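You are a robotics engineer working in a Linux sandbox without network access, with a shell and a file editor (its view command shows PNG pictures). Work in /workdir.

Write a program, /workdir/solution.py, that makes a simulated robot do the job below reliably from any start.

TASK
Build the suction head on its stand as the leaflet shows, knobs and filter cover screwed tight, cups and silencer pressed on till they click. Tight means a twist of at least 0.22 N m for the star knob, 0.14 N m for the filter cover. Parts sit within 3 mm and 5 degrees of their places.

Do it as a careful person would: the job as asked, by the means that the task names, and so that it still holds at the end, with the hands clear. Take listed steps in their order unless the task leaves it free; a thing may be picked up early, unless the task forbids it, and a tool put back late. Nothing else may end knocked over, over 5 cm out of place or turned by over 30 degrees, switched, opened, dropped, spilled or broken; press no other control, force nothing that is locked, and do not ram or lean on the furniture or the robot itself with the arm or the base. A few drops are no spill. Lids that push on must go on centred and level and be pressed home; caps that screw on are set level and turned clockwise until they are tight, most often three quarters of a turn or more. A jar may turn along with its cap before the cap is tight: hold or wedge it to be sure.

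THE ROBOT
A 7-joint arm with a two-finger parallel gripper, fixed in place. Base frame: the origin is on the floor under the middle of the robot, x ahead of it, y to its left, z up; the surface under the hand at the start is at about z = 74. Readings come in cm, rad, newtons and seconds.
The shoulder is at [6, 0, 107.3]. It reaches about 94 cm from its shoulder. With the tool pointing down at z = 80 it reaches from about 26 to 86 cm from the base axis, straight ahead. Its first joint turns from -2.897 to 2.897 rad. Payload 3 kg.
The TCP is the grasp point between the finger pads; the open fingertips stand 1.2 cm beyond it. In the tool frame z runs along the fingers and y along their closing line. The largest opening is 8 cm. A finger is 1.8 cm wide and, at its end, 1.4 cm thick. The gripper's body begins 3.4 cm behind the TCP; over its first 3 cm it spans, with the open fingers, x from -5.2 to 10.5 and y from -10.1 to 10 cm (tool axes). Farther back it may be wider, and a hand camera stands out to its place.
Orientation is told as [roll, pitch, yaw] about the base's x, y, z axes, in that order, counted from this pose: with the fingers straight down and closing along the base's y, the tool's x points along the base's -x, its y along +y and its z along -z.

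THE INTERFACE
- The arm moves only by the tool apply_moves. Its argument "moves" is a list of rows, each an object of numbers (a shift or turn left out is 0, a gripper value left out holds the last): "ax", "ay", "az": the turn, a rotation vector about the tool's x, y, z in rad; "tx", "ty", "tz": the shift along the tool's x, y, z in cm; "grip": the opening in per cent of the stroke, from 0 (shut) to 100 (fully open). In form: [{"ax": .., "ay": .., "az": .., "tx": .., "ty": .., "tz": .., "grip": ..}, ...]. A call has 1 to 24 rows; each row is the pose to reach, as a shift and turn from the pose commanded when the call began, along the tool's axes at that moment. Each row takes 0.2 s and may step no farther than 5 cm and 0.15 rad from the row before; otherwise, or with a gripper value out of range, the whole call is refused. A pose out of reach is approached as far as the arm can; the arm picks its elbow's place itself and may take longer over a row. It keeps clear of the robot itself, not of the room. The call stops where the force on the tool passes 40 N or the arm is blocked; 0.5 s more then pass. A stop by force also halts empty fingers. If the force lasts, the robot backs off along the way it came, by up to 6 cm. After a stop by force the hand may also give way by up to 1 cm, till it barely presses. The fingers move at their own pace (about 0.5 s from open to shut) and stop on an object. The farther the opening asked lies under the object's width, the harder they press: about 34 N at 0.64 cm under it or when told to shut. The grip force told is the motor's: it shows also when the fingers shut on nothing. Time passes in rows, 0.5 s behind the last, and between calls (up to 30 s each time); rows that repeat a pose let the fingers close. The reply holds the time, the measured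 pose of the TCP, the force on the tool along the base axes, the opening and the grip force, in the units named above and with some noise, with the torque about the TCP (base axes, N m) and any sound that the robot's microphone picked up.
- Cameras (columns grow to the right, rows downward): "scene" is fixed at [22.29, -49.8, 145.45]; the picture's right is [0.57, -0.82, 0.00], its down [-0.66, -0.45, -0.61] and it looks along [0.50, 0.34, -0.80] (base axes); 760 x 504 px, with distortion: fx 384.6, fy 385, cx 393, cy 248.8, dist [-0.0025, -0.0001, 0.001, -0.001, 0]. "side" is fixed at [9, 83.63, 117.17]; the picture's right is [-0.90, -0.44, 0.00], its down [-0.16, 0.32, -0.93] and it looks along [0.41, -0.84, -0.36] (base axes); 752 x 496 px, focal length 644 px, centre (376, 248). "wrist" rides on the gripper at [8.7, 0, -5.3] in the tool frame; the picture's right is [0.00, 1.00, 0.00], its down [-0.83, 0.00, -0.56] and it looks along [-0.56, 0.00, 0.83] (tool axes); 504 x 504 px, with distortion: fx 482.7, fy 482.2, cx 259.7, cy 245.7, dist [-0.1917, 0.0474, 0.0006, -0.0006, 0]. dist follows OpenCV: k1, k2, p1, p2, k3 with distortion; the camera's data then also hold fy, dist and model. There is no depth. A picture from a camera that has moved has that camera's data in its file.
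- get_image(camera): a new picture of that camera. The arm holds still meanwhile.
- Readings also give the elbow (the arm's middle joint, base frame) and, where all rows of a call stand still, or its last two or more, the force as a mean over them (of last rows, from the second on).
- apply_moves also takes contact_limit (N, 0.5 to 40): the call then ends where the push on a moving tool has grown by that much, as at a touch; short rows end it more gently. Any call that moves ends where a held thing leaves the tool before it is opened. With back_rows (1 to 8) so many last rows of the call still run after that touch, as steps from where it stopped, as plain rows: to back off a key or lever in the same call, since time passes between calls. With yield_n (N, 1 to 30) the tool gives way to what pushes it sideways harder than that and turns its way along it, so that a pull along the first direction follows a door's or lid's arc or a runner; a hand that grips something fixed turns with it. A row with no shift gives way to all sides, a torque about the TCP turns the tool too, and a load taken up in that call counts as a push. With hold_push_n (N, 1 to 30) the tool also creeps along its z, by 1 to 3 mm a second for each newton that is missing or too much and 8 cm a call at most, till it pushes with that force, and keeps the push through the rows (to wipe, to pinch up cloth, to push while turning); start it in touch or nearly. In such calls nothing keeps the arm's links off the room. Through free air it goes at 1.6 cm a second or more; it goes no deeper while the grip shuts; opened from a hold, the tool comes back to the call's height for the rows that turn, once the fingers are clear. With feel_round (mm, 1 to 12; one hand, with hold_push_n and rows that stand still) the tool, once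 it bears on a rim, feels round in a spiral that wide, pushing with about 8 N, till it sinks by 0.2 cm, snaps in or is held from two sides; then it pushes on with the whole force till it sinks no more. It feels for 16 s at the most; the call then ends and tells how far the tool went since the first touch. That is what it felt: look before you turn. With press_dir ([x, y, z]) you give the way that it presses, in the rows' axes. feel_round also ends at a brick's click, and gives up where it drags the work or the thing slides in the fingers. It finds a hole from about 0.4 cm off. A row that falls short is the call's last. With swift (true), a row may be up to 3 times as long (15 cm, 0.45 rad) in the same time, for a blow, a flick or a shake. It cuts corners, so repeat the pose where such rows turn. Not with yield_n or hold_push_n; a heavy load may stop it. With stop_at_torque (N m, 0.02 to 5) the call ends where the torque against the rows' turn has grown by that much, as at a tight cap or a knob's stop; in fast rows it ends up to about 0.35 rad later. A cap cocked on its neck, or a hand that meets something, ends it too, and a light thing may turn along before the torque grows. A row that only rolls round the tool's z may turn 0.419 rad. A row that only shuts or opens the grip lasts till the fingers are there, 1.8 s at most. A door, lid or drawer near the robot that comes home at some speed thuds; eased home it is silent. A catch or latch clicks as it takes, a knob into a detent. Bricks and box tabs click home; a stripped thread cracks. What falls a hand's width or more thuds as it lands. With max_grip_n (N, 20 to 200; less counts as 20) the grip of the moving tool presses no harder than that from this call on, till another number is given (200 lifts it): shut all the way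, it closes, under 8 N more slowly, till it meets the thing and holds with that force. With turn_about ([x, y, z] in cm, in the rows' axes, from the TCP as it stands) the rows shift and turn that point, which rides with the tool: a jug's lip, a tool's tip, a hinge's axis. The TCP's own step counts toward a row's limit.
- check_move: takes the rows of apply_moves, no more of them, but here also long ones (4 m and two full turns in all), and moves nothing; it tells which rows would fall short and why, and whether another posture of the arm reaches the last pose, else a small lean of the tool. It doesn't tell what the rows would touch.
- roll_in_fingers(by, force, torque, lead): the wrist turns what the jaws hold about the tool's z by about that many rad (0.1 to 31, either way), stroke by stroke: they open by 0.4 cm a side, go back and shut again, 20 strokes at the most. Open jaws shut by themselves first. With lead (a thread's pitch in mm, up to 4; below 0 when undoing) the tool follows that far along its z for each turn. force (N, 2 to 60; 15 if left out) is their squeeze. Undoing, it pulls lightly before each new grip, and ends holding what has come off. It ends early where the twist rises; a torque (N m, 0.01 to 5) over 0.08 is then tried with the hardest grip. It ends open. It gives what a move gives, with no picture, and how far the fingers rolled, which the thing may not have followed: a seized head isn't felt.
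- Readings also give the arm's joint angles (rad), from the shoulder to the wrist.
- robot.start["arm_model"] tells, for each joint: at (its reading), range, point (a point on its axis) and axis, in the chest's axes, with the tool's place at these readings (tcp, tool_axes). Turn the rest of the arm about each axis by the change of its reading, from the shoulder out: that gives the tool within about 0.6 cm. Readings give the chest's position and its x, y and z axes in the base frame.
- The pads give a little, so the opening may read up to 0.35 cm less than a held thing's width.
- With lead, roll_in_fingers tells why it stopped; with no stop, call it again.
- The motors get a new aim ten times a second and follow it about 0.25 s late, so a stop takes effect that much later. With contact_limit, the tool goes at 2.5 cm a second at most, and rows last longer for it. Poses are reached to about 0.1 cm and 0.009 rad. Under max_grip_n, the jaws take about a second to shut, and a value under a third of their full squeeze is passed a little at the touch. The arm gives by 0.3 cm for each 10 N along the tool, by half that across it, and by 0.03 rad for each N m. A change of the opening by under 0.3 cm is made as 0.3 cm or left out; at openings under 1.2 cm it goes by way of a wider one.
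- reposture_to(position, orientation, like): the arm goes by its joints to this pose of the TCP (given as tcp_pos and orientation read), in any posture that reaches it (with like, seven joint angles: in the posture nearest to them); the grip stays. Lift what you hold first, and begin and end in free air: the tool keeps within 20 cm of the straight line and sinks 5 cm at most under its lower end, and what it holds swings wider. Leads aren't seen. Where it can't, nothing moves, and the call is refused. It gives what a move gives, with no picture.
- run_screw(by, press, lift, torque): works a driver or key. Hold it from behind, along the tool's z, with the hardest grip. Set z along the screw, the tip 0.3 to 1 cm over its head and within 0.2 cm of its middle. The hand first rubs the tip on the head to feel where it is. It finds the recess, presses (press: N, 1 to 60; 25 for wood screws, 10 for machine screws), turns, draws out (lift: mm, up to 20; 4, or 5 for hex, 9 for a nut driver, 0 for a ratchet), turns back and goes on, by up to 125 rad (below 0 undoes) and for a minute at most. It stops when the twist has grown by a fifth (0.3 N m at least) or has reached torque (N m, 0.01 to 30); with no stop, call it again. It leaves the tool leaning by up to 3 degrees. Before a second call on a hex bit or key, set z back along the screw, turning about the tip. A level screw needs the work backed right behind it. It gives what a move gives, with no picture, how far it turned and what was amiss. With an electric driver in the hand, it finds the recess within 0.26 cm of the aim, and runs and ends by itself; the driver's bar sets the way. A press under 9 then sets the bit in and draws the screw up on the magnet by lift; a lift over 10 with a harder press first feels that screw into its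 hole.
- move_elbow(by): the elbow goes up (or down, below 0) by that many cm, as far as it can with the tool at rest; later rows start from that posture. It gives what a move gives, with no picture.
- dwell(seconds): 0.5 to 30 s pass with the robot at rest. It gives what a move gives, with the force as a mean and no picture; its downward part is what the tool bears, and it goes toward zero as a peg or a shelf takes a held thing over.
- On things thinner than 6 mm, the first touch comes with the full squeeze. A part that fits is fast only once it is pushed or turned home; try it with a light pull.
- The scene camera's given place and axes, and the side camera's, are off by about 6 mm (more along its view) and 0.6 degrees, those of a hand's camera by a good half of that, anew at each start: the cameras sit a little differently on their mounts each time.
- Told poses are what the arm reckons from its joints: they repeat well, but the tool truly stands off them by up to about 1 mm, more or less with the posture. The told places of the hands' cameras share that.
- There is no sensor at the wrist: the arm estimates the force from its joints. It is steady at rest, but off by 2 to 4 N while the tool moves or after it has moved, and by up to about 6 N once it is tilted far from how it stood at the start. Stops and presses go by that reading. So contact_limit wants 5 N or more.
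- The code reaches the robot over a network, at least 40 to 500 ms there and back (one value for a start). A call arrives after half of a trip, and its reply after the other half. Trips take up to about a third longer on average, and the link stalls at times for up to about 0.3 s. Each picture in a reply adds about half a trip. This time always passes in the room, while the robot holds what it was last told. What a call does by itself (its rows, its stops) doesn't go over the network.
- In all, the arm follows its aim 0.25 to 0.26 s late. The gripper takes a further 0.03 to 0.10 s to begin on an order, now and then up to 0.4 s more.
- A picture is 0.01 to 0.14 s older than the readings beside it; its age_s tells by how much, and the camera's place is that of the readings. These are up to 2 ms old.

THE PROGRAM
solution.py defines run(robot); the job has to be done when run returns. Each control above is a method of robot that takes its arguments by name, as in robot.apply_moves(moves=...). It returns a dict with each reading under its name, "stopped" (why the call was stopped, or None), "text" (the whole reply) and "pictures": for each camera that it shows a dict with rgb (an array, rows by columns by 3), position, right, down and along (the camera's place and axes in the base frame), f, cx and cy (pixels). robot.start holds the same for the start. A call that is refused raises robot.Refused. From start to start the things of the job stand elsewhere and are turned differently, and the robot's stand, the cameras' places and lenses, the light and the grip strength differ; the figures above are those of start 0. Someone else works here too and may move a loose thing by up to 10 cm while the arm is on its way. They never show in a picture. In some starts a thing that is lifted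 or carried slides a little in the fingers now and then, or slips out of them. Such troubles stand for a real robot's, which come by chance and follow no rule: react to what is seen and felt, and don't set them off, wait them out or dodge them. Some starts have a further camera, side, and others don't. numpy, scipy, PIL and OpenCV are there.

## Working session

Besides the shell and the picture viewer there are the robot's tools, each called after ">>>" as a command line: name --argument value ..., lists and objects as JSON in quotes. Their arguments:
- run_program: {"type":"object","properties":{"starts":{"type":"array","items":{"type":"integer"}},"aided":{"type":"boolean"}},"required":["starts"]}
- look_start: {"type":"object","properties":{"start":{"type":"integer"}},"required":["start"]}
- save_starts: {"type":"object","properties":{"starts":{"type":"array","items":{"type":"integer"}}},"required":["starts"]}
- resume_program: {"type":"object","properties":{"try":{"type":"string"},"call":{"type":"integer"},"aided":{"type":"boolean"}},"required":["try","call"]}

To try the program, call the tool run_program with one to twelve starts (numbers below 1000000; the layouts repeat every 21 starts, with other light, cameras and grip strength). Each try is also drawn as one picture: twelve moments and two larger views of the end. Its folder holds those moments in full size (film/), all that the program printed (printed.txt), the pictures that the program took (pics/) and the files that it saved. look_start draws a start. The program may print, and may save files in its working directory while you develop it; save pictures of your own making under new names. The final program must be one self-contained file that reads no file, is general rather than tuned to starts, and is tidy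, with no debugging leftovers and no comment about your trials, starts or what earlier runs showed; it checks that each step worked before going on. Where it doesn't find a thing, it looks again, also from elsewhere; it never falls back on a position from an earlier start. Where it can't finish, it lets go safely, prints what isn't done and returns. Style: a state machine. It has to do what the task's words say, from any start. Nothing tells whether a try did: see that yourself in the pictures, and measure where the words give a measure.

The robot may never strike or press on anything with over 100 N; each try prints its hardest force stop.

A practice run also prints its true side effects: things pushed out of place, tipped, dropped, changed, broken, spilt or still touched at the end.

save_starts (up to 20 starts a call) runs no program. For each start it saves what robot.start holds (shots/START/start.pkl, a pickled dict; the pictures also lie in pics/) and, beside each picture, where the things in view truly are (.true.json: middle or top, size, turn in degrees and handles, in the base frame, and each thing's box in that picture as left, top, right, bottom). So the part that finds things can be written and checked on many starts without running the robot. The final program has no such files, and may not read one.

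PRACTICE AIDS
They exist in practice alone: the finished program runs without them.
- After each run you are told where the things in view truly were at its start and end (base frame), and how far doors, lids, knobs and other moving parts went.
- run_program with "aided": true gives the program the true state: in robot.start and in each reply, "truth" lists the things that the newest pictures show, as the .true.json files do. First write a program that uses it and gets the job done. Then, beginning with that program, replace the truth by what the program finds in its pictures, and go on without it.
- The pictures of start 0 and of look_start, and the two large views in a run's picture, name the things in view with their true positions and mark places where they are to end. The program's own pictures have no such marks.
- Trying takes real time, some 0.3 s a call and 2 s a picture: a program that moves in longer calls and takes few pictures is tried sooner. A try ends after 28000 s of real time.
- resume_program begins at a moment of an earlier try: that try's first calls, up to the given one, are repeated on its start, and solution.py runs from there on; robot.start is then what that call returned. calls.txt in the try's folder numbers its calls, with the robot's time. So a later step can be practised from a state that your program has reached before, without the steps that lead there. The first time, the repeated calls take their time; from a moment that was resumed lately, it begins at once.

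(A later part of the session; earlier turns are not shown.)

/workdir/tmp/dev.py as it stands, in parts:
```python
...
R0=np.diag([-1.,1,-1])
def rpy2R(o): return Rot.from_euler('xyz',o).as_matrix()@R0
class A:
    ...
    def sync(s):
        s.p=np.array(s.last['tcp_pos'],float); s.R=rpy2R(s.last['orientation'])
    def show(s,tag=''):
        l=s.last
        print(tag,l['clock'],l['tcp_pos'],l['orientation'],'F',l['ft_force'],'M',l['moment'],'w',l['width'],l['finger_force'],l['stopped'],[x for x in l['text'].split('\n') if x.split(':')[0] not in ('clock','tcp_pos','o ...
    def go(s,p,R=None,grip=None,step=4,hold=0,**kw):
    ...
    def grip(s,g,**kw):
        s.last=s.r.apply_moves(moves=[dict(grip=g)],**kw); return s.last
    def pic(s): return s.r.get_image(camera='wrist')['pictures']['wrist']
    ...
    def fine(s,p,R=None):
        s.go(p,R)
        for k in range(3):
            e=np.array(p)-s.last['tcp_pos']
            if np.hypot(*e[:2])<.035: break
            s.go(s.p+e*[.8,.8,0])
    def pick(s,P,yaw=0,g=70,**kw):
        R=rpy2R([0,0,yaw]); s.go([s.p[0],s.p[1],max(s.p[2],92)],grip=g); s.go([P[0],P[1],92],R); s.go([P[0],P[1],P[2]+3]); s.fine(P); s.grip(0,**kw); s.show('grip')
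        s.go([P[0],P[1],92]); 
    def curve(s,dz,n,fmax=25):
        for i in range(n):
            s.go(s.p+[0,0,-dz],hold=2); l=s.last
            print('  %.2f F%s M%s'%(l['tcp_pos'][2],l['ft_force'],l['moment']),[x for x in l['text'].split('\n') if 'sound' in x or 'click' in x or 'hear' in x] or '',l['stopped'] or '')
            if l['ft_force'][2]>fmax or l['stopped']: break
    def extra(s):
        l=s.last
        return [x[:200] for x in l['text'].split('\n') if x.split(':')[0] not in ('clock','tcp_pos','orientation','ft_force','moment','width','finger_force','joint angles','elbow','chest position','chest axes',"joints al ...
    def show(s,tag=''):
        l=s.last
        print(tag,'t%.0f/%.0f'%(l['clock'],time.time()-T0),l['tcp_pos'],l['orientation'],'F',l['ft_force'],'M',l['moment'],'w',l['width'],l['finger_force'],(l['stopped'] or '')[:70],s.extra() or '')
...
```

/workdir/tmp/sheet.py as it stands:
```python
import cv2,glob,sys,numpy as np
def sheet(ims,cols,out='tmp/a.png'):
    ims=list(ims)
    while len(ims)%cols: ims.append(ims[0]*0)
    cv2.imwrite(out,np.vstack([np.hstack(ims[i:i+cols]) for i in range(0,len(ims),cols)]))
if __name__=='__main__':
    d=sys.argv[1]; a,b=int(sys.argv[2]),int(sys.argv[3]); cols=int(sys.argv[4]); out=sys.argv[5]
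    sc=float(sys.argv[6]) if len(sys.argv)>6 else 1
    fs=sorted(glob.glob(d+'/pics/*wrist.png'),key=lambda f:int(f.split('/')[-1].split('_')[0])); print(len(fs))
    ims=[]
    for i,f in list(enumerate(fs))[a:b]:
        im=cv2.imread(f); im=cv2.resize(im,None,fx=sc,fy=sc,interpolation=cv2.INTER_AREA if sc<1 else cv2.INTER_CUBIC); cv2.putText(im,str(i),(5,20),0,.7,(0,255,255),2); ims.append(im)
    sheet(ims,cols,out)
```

View /workdir/tmp/a.png

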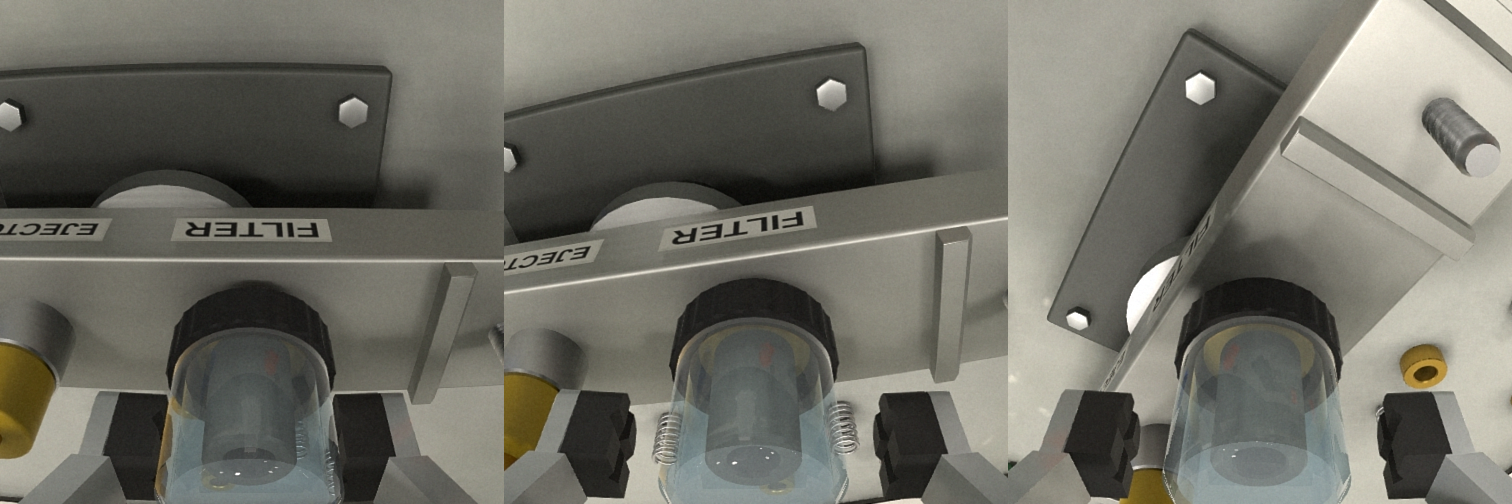

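View /workdir/runs/006_start0/film.png

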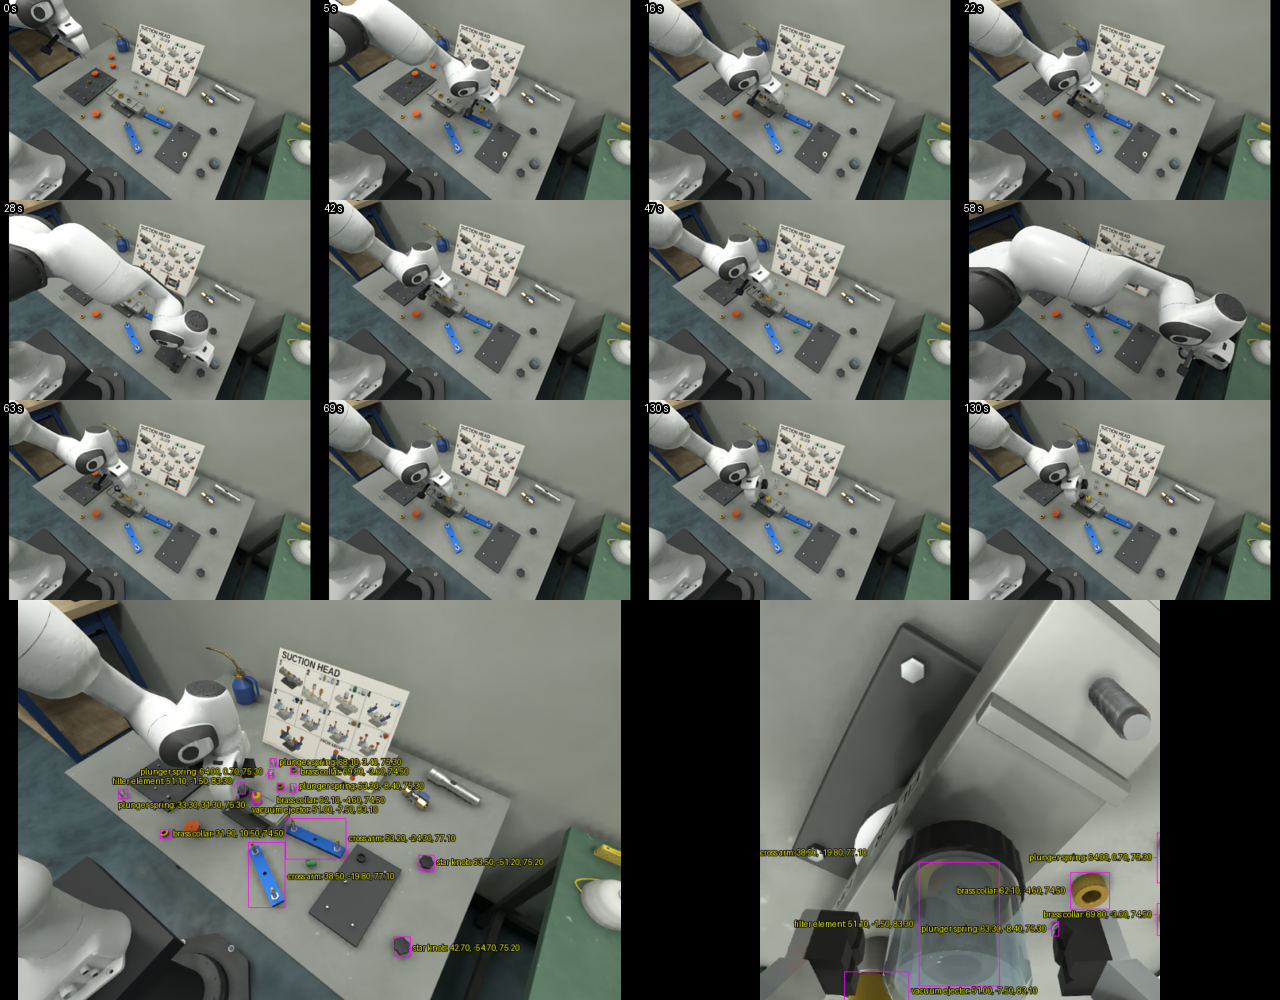

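```bash
cd /workdir; cat > solution.py <<'EOF'
import sys; sys.path.insert(0,'/workdir/tmp')
from dev import *
S=np.array([50.96,-4.05,0])
def run(robot):
    a=A(robot)
    for k in range(3):
        a.go([50.97,-1.53,84.7],rpy2R([0,0,1.0]),grip=56); a.fine([50.97,-1.53,84.7],rpy2R([0,0,2.7])); a.show('open')
        a.grip(0); a.show('shut')
        for i in range(11):
            a.last=robot.apply_moves(moves=[dict(az=.2),dict(az=.4)],hold_push_n=4); l=a.last
            print('%.2f z%.2f Mz%.2f'%(l['orientation'][2],l['tcp_pos'][2],l['moment'][2]),a.extra() or '',l['stopped'] or '',end=' | ')
        a.show('end')
        a.grip(56); a.sync(); a.go(a.p,rpy2R([0,0,0])); a.pic()
EOF
```

```text
(no output)
```

>>> resume_program --try "runs/005_start0" --call 60 --aided true

```text
start 0: the program ran to its end; ended at 142 s after 58 calls; force stops 0; side effects: none; picture: runs/007_start0/film.png
truly, at the start (base frame, cm): cross arm middle [53.2, -24.3, 77.1], turned -172.0 degrees; plunger spring middle [68.1, 3.4, 75.3], turned -61.0 degrees; brass collar middle [62.1, -4.6, 74.5], turned 174.0 degrees; plunger spring middle [63.3, -8.4, 75.3], turned -64.0 degrees; brass collar middle [50.3, 27.1, 75.5], turned -159.0 degrees; cross arm middle [38.5, -19.8, 77.1], turned -26.0 degrees; plunger spring middle [64.0, 0.7, 75.3], turned -39.0 degrees; brass collar middle [31.9, 10.5, 74.5], turned -159.0 degrees; plunger spring middle [33.3, 31.3, 75.3], turned -165.0 degrees; brass collar middle [69.8, -3.6, 74.5], turned 110.0 degrees; filter element middle [45.0, -45.4, 76.5], turned 89.0 degrees; vacuum ejector middle [58.9, -22.8, 76.1], turned -158.0 degrees; star knob middle [63.5, -51.2, 75.2], turned 18.0 degrees; bellows cup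 middle [56.8, 28.5, 76.3], turned -151.0 degrees; bellows cup middle [69.6, 26.1, 75.3], turned 77.0 degrees; star knob middle [42.7, -54.7, 75.2], turned 109.0 degrees
truly, at the end (base frame, cm): cross arm middle [53.2, -24.3, 77.1], turned -172.0 degrees; plunger spring middle [68.1, 3.4, 75.3], turned -61.0 degrees; brass collar middle [62.1, -4.6, 74.5], turned 174.0 degrees; plunger spring middle [63.3, -8.4, 75.3], turned -64.0 degrees; brass collar middle [50.3, 27.1, 75.5], turned -159.0 degrees; cross arm middle [38.5, -19.8, 77.1], turned -26.0 degrees; plunger spring middle [64.0, 0.7, 75.3], turned -39.0 degrees; brass collar middle [31.9, 10.5, 74.5], turned -159.0 degrees; plunger spring middle [33.3, 31.3, 75.3], turned -165.0 degrees; brass collar middle [69.8, -3.6, 74.5], turned 110.0 degrees; filter element middle [51.1, -1.5, 83.3], turned 89.0 degrees; vacuum ejector middle [51.0, -7.5, 83.1], turned -157.0 degrees; star knob middle [63.5, -51.2, 75.2], turned 18.0 degrees; bellows cup middle [56.8, 28.5, 76.3], turned -151.0 degrees; bellows cup middle [69.6, 26.1, 75.3], turned 77.0 degrees; star knob middle [42.7, -54.7, 75.2], turned 109.0 degrees
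open t75/9 [50.96, -1.56, 84.69] [0.004, 0.0, 2.696] F [-1.5, 0.3, 1.9] M [-0.11, -0.21, -0.02] w 4.51 0.0  
shut t77/11 [50.98, -1.54, 84.7] [0.004, 0.0, 2.696] F [-0.7, 1.2, 2.2] M [-0.1, -0.19, -0.02] w 3.65 33.8  
2.29 z84.69 Mz-0.05   | 1.90 z84.68 Mz-0.03   | 1.50 z84.67 Mz0.13   | 1.10 z84.67 Mz-0.04   | 0.70 z84.66 Mz0.02   | 0.30 z84.65 Mz0.08   | -0.10 z84.64 Mz0.04   | -0.50 z84.62 Mz0.11   | -0.90 z84.61 Mz0.13   | -1.30 z84.61 Mz0.05   | -1.70 z84.60 Mz0.13   | end t88/40 [50.98, -1.5, 84.6] [0.002, 0.0, -1.702] F [-4.0, 1.7, 1.0] M [0.08, -0.11, 0.13] w 3.65 34.3  
open t100/58 [51.0, -1.56, 84.7] [0.005, 0.0, 2.697] F [-1.0, -0.3, 2.0] M [-0.04, 0.03, 0.0] w 4.44 0.1  
shut t102/60 [51.0, -1.56, 84.7] [0.005, 0.0, 2.698] F [-0.9, -0.3, 1.9] M [-0.01, 0.03, 0.0] w 3.6 34.2  
2.30 z84.69 Mz-0.02   | 1.90 z84.70 Mz-0.04   | 1.50 z84.69 Mz0.12   | 1.10 z84.68 Mz-0.09   | 0.70 z84.67 Mz0.16   | 0.30 z84.66 Mz0.08   | -0.10 z84.65 Mz0.06   | -0.50 z84.63 Mz0.16   | -0.90 z84.62 Mz0.17   | -1.30 z84.62 Mz0.05   | -1.70 z84.62 Mz0.05   | end t112/89 [50.98, -1.48, 84.62] [0.002, -0.002, -1.7] F [0.1, 1.9, 2.3] M [-0.09, -0.19, 0.05] w 3.6 34.6  
open t124/104 [50.89, -1.5, 84.65] [-0.002, -0.009, 2.699] F [0.9, -0.6, 3.0] M [-0.04, 0.17, 0.07] w 4.51 0.0  
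shut t126/105 [50.89, -1.5, 84.66] [-0.002, -0.009, 2.699] F [1.0, -0.5, 3.1] M [-0.04, 0.17, 0.09] w 3.6 33.7  
2.30 z84.65 Mz0.05   | 1.90 z84.64 Mz0.15   | 1.50 z84.63 Mz0.15   | 1.10 z84.62 Mz0.09   | 0.70 z84.61 Mz-0.03   | 0.29 z84.60 Mz0.06   | -0.10 z84.59 Mz0.10   | -0.50 z84.58 Mz0.11   | -0.90 z84.58 Mz0.04   | -1.30 z84.57 Mz0.12   | -1.70 z84.55 Mz0.03   | end t137/128 [50.95, -1.6, 84.55] [-0.002, -0.002, -1.702] F [3.6, -3.2, 2.5] M [-0.11, 0.07, 0.03] w 3.6 34.4
```

```bash
cd /workdir; d=$(ls -d runs/* | tail -1); python3 tmp/sheet.py $d 1 7 3 tmp/a.png
```

```text
4
```

View /workdir/tmp/a.png

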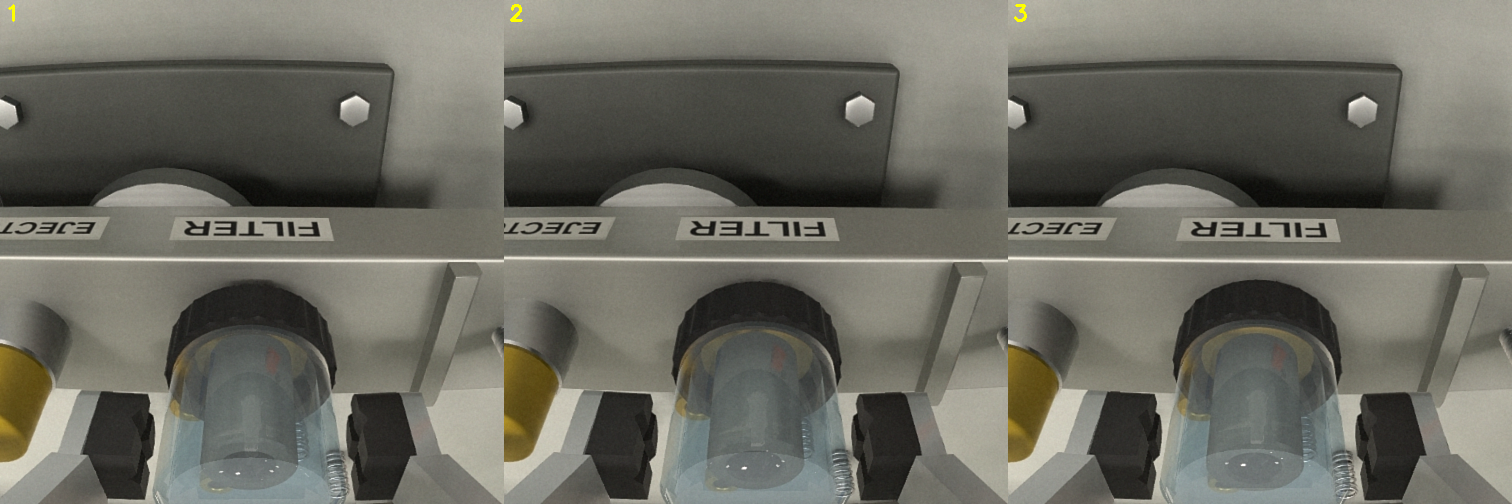

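```bash
cd /workdir; cat >> tmp/dev.py <<'EOF'
def stroke(a,P,g,n=11,y0=2.7):
    a.go(P,rpy2R([0,0,1.0]),grip=g); a.go(P,rpy2R([0,0,y0])); a.grip(0); print('w',a.last['width'],end=' ')
    big=0
    for i in range(n):
        a.last=a.r.apply_moves(moves=[dict(az=.2),dict(az=.4)],hold_push_n=4); l=a.last
        print('%.2f z%.2f M%.2f'%(l['orientation'][2],l['tcp_pos'][2],l['moment'][2]),*a.extra(),l['stopped'] or '',end='| ')
        big+=l['moment'][2]>.28
        if big>=3: break
    a.show('end')
    a.grip(g); a.sync(); a.go(a.p,rpy2R([0,0,0]))
    return big>=2
EOF
cat > solution.py <<'EOF'
import sys; sys.path.insert(0,'/workdir/tmp')
from dev import *
S=np.array([50.96,-4.05,0])
def run(robot):
    a=A(robot)
    for k in range(3):
        if stroke(a,[50.97,-1.53,84.6],56): break
    a.pic()
    a.pick([41.44,-13.9,78.3],1.11,40)
    a.pic()
    a.go(S+[6.5,9.5,92],R0); a.fine(S+[6.5,9.5,88.6]); a.pic()
    a.go(a.p+[0,0,-4],contact_limit=6); a.show('arm'); a.pic()
EOF
```

```text
(no output)
```

>>> resume_program --try "runs/007_start0" --call 118 --aided true

```text
start 0: the program ran to its end; ended at 197 s after 46 calls; force stops 4, the hardest at 54 N; side effects: none; picture: runs/008_start0/film.png
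truly, at the start (base frame, cm): cross arm middle [53.2, -24.3, 77.1], turned -172.0 degrees; plunger spring middle [68.1, 3.4, 75.3], turned -61.0 degrees; brass collar middle [62.1, -4.6, 74.5], turned 174.0 degrees; plunger spring middle [63.3, -8.4, 75.3], turned -64.0 degrees; brass collar middle [50.3, 27.1, 75.5], turned -159.0 degrees; cross arm middle [38.5, -19.8, 77.1], turned -26.0 degrees; plunger spring middle [64.0, 0.7, 75.3], turned -39.0 degrees; brass collar middle [31.9, 10.5, 74.5], turned -159.0 degrees; plunger spring middle [33.3, 31.3, 75.3], turned -165.0 degrees; brass collar middle [69.8, -3.6, 74.5], turned 110.0 degrees; filter element middle [45.0, -45.4, 76.5], turned 89.0 degrees; vacuum ejector middle [58.9, -22.8, 76.1], turned -158.0 degrees; star knob middle [63.5, -51.2, 75.2], turned 18.0 degrees; bellows cup middle [56.8, 28.5, 76.3], turned -151.0 degrees; bellows cup middle [69.6, 26.1, 75.3], turned 77.0 degrees; star knob middle [42.7, -54.7, 75.2], turned 109.0 degrees
truly, at the end (base frame, cm): cross arm middle [53.2, -24.3, 77.1], turned -172.0 degrees; plunger spring middle [68.1, 3.4, 75.3], turned -61.0 degrees; brass collar middle [62.1, -4.6, 74.5], turned 174.0 degrees; plunger spring middle [63.3, -8.4, 75.3], turned -64.0 degrees; brass collar middle [50.3, 27.1, 75.5], turned -159.0 degrees; cross arm middle [38.5, -19.8, 77.1], turned -26.0 degrees; plunger spring middle [64.0, 0.7, 75.3], turned -39.0 degrees; brass collar middle [31.9, 10.5, 74.5], turned -159.0 degrees; plunger spring middle [33.3, 31.3, 75.3], turned -165.0 degrees; brass collar middle [69.8, -3.6, 74.5], turned 110.0 degrees; filter element middle [51.1, -1.5, 83.3], turned 89.0 degrees; vacuum ejector middle [51.0, -7.5, 83.1],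 turned -157.0 degrees; star knob middle [63.5, -51.2, 75.2], turned 18.0 degrees; bellows cup middle [56.8, 28.5, 76.3], turned -151.0 degrees; bellows cup middle [69.6, 26.1, 75.3], turned 77.0 degrees; star knob middle [42.7, -54.7, 75.2], turned 109.0 degrees
w 3.65 2.29 z84.61 M0.16 | 1.89 z84.60 M-0.09 | 1.50 z84.59 M0.17 | 1.10 z84.58 M0.06 | 0.70 z84.57 M0.01 | 0.29 z84.55 M0.10 | -0.10 z84.54 M0.09 | -0.51 z84.53 M-0.02 | -0.91 z84.53 M-0.03 | -1.31 z84.52 M0.18 | -1.71 z84.51 M0.02 | end t159/178 [50.94, -1.53, 84.51] [-0.002, -0.002, -1.709] F [-2.3, 0.2, 5.9] M [-0.24, -0.1, 0.02] w 3.65 34.1  
w 3.55 2.30 z84.57 M0.00 | 1.90 z84.57 M0.06 | 1.51 z84.56 M0.23 | 1.12 z84.55 M0.51 | 0.72 z84.56 M0.50 | 0.33 z84.59 M0.90 | end t176/207 [51.08, -1.49, 84.59] [0.0, 0.002, 0.33] F [3.4, -0.5, 3.5] M [-0.1, 0.11, 0.9] w 3.58 34.2  
grip t186/226 [41.51, -13.81, 84.52] [0.003, -0.021, 0.124] F [2.1, 1.5, 1.9] M [-0.13, 0.48, -0.01] w 0.0 24.7  ['stops so far: 4, the hardest at 54 N']
arm t196/241 [57.53, 5.45, 85.66] [-0.004, -0.012, 0.012] F [-1.5, -0.8, 3.5] M [0.12, -0.12, 0.16] w 0.0 24.4  ['stops so far: 4, the hardest at 54 N']
```

```bash
cd /workdir; d=$(ls -d runs/* | tail -1); python3 tmp/sheet.py $d 1 7 4 tmp/a.png; tail -1 $d/calls.txt
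```

```text
5
164 196.5 s get_image
```

View /workdir/tmp/a.png

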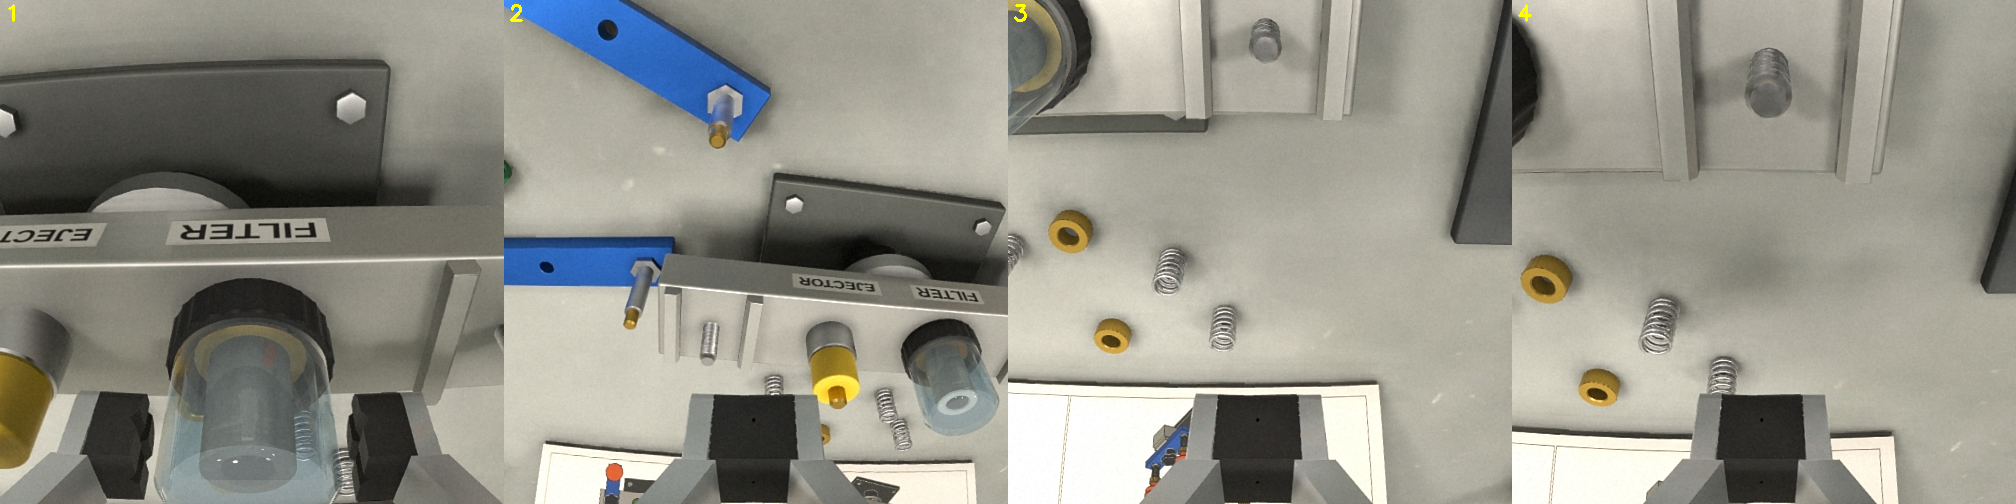

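```bash
cd /workdir; grep get_image runs/008_start0/calls.txt | tail -4; cat > solution.py <<'EOF'
import sys; sys.path.insert(0,'/workdir/tmp')
from dev import *
S=np.array([50.96,-4.05,0])
def run(robot):
    a=A(robot)
    a.go([a.p[0],a.p[1],92])
    a.pick([41.44,-13.9,78.3],1.11,40)
    a.pic()
    a.go(S+[6.5,9.5,92],R0); a.fine(S+[6.5,9.5,88.6]); a.pic()
    a.go(a.p+[0,0,-4],contact_limit=6); a.show('arm'); a.pic()
EOF
```

```text
146 178.9 s get_image
156 187.5 s get_image
162 194.2 s get_image
164 196.5 s get_image
```

>>> resume_program --try "runs/008_start0" --call 146 --aided true

```text
start 0: the program ran to its end; ended at 198 s after 18 calls; force stops 0; side effects: head arm1 is still touched; picture: runs/009_start0/film.png
truly, at the start (base frame, cm): cross arm middle [53.2, -24.3, 77.1], turned -172.0 degrees; plunger spring middle [68.1, 3.4, 75.3], turned -61.0 degrees; brass collar middle [62.1, -4.6, 74.5], turned 174.0 degrees; plunger spring middle [63.3, -8.4, 75.3], turned -64.0 degrees; brass collar middle [50.3, 27.1, 75.5], turned -159.0 degrees; cross arm middle [38.5, -19.8, 77.1], turned -26.0 degrees; plunger spring middle [64.0, 0.7, 75.3], turned -39.0 degrees; brass collar middle [31.9, 10.5, 74.5], turned -159.0 degrees; plunger spring middle [33.3, 31.3, 75.3], turned -165.0 degrees; brass collar middle [69.8, -3.6, 74.5], turned 110.0 degrees; filter element middle [45.0, -45.4, 76.5], turned 89.0 degrees; vacuum ejector middle [58.9, -22.8, 76.1], turned -158.0 degrees; star knob middle [63.5, -51.2, 75.2], turned 18.0 degrees; bellows cup middle [56.8, 28.5, 76.3], turned -151.0 degrees; bellows cup middle [69.6, 26.1, 75.3], turned 77.0 degrees; star knob middle [42.7, -54.7, 75.2], turned 109.0 degrees
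truly, at the end (base frame, cm): cross arm middle [53.2, -24.3, 77.1], turned -172.0 degrees; plunger spring middle [68.1, 3.4, 75.3], turned -61.0 degrees; brass collar middle [62.1, -4.6, 74.5], turned 174.0 degrees; plunger spring middle [63.3, -8.4, 75.3], turned -64.0 degrees; brass collar middle [50.3, 27.1, 75.5], turned -159.0 degrees; cross arm middle [51.0, 5.5, 84.2], turned -90.0 degrees; plunger spring middle [64.0, 0.7, 75.3], turned -39.0 degrees; brass collar middle [31.9, 10.5, 74.5], turned -159.0 degrees; plunger spring middle [33.3, 31.3, 75.3], turned -165.0 degrees; brass collar middle [69.8, -3.6, 74.5], turned 110.0 degrees; filter element middle [51.1, -1.5, 83.3], turned 89.0 degrees; vacuum ejector middle [51.0, -7.5, 83.1], turned -157.0 degrees; star knob middle [63.5, -51.2, 75.2], turned 18.0 degrees; bellows cup middle [56.8, 28.5, 76.3], turned -151.0 degrees; bellows cup middle [69.6, 26.1, 75.3], turned 77.0 degrees; star knob middle [42.7, -54.7, 75.2], turned 109.0 degrees
grip t188/83 [41.46, -13.95, 78.27] [0.005, -0.002, 1.108] F [0.3, -0.5, 1.5] M [0.03, 0.13, 0.13] w 0.98 33.5  
arm t198/104 [57.52, 5.47, 85.27] [0.003, 0.002, 0.004] F [0.0, -0.6, 1.1] M [0.0, -0.06, -0.08] w 0.98 34.9 stopped in row 2: the force on the tool changed by as much as was aske
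```

```bash
cd /workdir; d=$(ls -d runs/* | tail -1); python3 tmp/sheet.py $d 1 7 3 tmp/a.png; tail -1 $d/calls.txt
```

```text
4
164 198.3 s get_image
```

View /workdir/tmp/a.png

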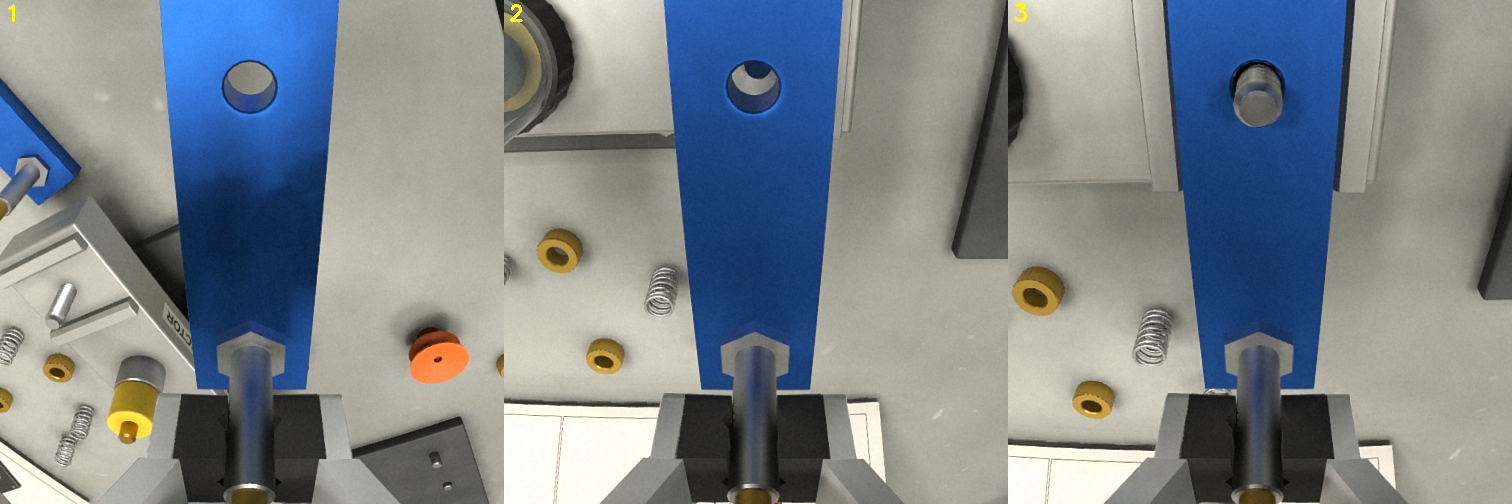

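```bash
cd /workdir; cat > solution.py <<'EOF'
import sys; sys.path.insert(0,'/workdir/tmp')
from dev import *
S=np.array([50.96,-4.05,0])
def run(robot):
    a=A(robot)
    a.grip(40); a.go([a.p[0],a.p[1],93])
    a.pick([42.63,-54.66,76.6],0,70)
    a.go(S+[0,9.5,92],R0); a.fine(S+[0,9.5,88.6]); a.pic()
    a.go(a.p+[0,0,-4],contact_limit=6); a.show('knob'); a.pic()
    a.grip(55)
    z=a.last['tcp_pos'][2]
    for k in range(7):
        if stroke(a,S+[0,9.5,z],55,11): break
        z=a.last['tcp_pos'][2]
    a.pic(); a.go([a.p[0],a.p[1],93])
    T=S+[-6.5,9.5,0]
    a.pick([33.25,31.3,76.2],0,50)
    a.go(T+[0,0,92],R0); a.fine(T+[0,0,90.5]); a.pic()
    a.go(a.p+[0,0,-7],contact_limit=6); a.show('spring'); a.pic()
    a.grip(40); a.go([a.p[0],a.p[1],93])
    a.pick([31.85,10.5,75.35],0,50)
    a.go(T+[0,0,92],R0); a.fine(T+[0,0,89.8]); a.pic()
    a.go(a.p+[0,0,-4.5],contact_limit=6); a.show('collar'); a.pic()
    a.grip(50); a.go([a.p[0],a.p[1],93])
    a.pick([56.75,28.5,77.4],0,80)
    a.go(T+[0,0,93],R0); a.fine(T+[0,0,91]); a.pic()
    a.go(a.p+[0,0,-3.5],contact_limit=6); a.show('cup'); a.pic()
    a.curve(.1,14,30); a.show('cup2'); a.pic()
    a.grip(80); a.go([a.p[0],a.p[1],93]); a.pic()
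EOF
```

```text
(no output)
```

>>> resume_program --try "runs/009_start0" --call 164 --aided true

```text
start 0: the program ran to its end; ended at 450 s after 198 calls; force stops 0; side effects: none; picture: runs/010_start0/film.png
truly, at the start (base frame, cm): cross arm middle [53.2, -24.3, 77.1], turned -172.0 degrees; plunger spring middle [68.1, 3.4, 75.3], turned -61.0 degrees; brass collar middle [62.1, -4.6, 74.5], turned 174.0 degrees; plunger spring middle [63.3, -8.4, 75.3], turned -64.0 degrees; brass collar middle [50.3, 27.1, 75.5], turned -159.0 degrees; cross arm middle [38.5, -19.8, 77.1], turned -26.0 degrees; plunger spring middle [64.0, 0.7, 75.3], turned -39.0 degrees; brass collar middle [31.9, 10.5, 74.5], turned -159.0 degrees; plunger spring middle [33.3, 31.3, 75.3], turned -165.0 degrees; brass collar middle [69.8, -3.6, 74.5], turned 110.0 degrees; filter element middle [45.0, -45.4, 76.5], turned 89.0 degrees; vacuum ejector middle [58.9, -22.8, 76.1], turned -158.0 degrees; star knob middle [63.5, -51.2, 75.2], turned 18.0 degrees; bellows cup middle [56.8, 28.5, 76.3], turned -151.0 degrees; bellows cup middle [69.6, 26.1, 75.3], turned 77.0 degrees; star knob middle [42.7, -54.7, 75.2], turned 109.0 degrees
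truly, at the end (base frame, cm): cross arm middle [53.2, -24.3, 77.1], turned -172.0 degrees; plunger spring middle [68.1, 3.4, 75.3], turned -61.0 degrees; brass collar middle [62.1, -4.6, 74.5], turned 174.0 degrees; plunger spring middle [63.3, -8.4, 75.3], turned -64.0 degrees; brass collar middle [50.3, 27.1, 75.5], turned -159.0 degrees; cross arm middle [51.1, 5.5, 84.1], turned -90.0 degrees; plunger spring middle [64.0, 0.7, 75.3], turned -39.0 degrees; brass collar middle [44.6, 5.5, 85.7], turned -159.0 degrees; plunger spring middle [44.6, 5.6, 83.9], turned -147.0 degrees; brass collar middle [69.8, -3.6, 74.5], turned 110.0 degrees; filter element middle [51.1, -1.5, 83.3], turned 89.0 degrees; vacuum ejector middle [51.0, -7.5, 83.1], turned -157.0 degrees; star knob middle [63.5, -51.2, 75.2], turned 18.0 degrees; bellows cup middle [44.5, 5.5, 87.7], turned -149.0 degrees; bellows cup middle [69.6, 26.1, 75.3], turned 77.0 degrees; star knob middle [51.0, 5.5, 83.6], turned 142.0 degrees
end t323/244 [50.98, 5.54, 84.97] [0.0, 0.002, -1.702] F [-1.2, 1.9, 3.7] M [0.16, 0.09, 0.08] w 3.34 34.2  
w 3.34 2.31 z84.84 M0.12 | 1.91 z84.83 M-0.04 | 1.51 z84.83 M0.11 | 1.11 z84.82 M0.14 | 0.71 z84.80 M0.03 | 0.31 z84.79 M0.07 | -0.10 z84.78 M-0.08 | -0.49 z84.77 M0.13 | -0.90 z84.78 M-0.04 | -1.30 z84.78 M0.09 | -1.69 z84.77 M0.09 | end t345/283 [50.96, 5.49, 84.77] [-0.002, 0.002, -1.691] F [-2.5, 6.8, 1.7] M [-0.13, -0.11, 0.09] w 3.34 33.5  
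w 3.38 2.29 z84.71 M0.07 | 1.90 z84.71 M0.12 | 1.50 z84.70 M0.06 | 1.09 z84.71 M0.00 | 0.70 z84.70 M-0.04 | 0.30 z84.68 M0.15 | -0.10 z84.67 M0.05 | -0.50 z84.66 M0.03 | -0.90 z84.65 M0.05 | -1.30 z84.65 M0.03 | -1.70 z84.65 M0.03 | end t367/325 [50.99, 5.58, 84.65] [0.0, -0.002, -1.7] F [0.2, 8.7, 2.6] M [-0.05, 0.37, 0.03] w 3.38 34.0  
grip t382/344 [33.27, 31.22, 76.12] [0.003, -0.009, -0.007] F [-1.1, 0.2, 1.8] M [-0.08, 0.06, -0.1] w 1.39 33.9  
spring t394/370 [44.42, 5.48, 84.56] [0.003, -0.007, -0.009] F [-0.7, -1.1, 5.7] M [-0.06, 0.21, 0.13] w 1.42 34.0 stopped in row 2: the force on the tool changed by as much as was aske 
grip t404/381 [31.83, 10.5, 75.34] [-0.003, 0.002, 0.009] F [-1.3, -2.0, 3.7] M [0.11, -0.06, 0.16] w 1.97 34.4  
collar t413/402 [44.45, 5.39, 86.46] [-0.002, 0.0, 0.005] F [-3.3, -0.5, 2.5] M [-0.06, -0.26, -0.01] w 1.97 34.1 stopped in row 2: the force on the tool changed by as much as was aske 
grip t424/414 [56.69, 28.49, 77.38] [0.0, 0.0, 0.0] F [0.5, -0.4, 1.7] M [-0.06, 0.14, -0.01] w 2.54 31.9  
cup t430/424 [44.47, 5.42, 89.5] [0.002, 0.003, 0.0] F [-2.0, 0.8, 4.4] M [-0.25, 0.14, -0.04] w 2.54 32.0 stopped in row 1: the force on the tool changed by as much as was aske 
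  89.50 F[-1.9, 0.7, 5.1] M[-0.26, 0.16, -0.05]  
  89.46 F[-3.0, 0.5, 7.6] M[-0.19, 0.13, -0.02]  
  89.42 F[-4.5, -0.8, 9.7] M[-0.28, 0.2, -0.02]  
  89.20 F[-1.4, 0.4, 6.8] M[-0.22, 0.22, 0.04]  
  89.16 F[-2.1, 0.0, 9.6] M[-0.27, 0.28, 0.11]  
  89.11 F[-2.2, -0.2, 10.6] M[-0.23, 0.27, 0.12]  
  88.81 F[1.1, -0.2, 3.1] M[-0.05, 0.32, 0.13]  
  88.71 F[1.1, 0.6, 3.7] M[-0.25, 0.23, 0.01]  
  88.69 F[-1.0, 0.8, 6.1] M[-0.22, 0.07, 0.01]  
  88.67 F[-2.7, 0.2, 9.8] M[-0.08, 0.06, 0.05]  
  88.61 F[-4.4, 0.1, 12.5] M[-0.18, 0.15, 0.18]  
  88.56 F[-4.6, 0.3, 13.0] M[-0.2, 0.05, 0.23]  
  88.46 F[-6.4, -1.0, 14.5] M[-0.18, -0.04, 0.09]  
  88.41 F[-4.6, -0.5, 13.5] M[-0.14, -0.06, 0.09]  
cup2 t446/458 [44.4, 5.5, 88.41] [0.003, -0.003, -0.005] F [-4.6, -0.5, 13.5] M [-0.14, -0.06, 0.09] w 3.79 33.9
```

```bash
cd /workdir; d=$(ls -d runs/* | tail -1); python3 tmp/sheet.py $d 1 13 4 tmp/a.png 0.85; tail -1 $d/calls.txt
```

```text
12
362 449.8 s get_image
```

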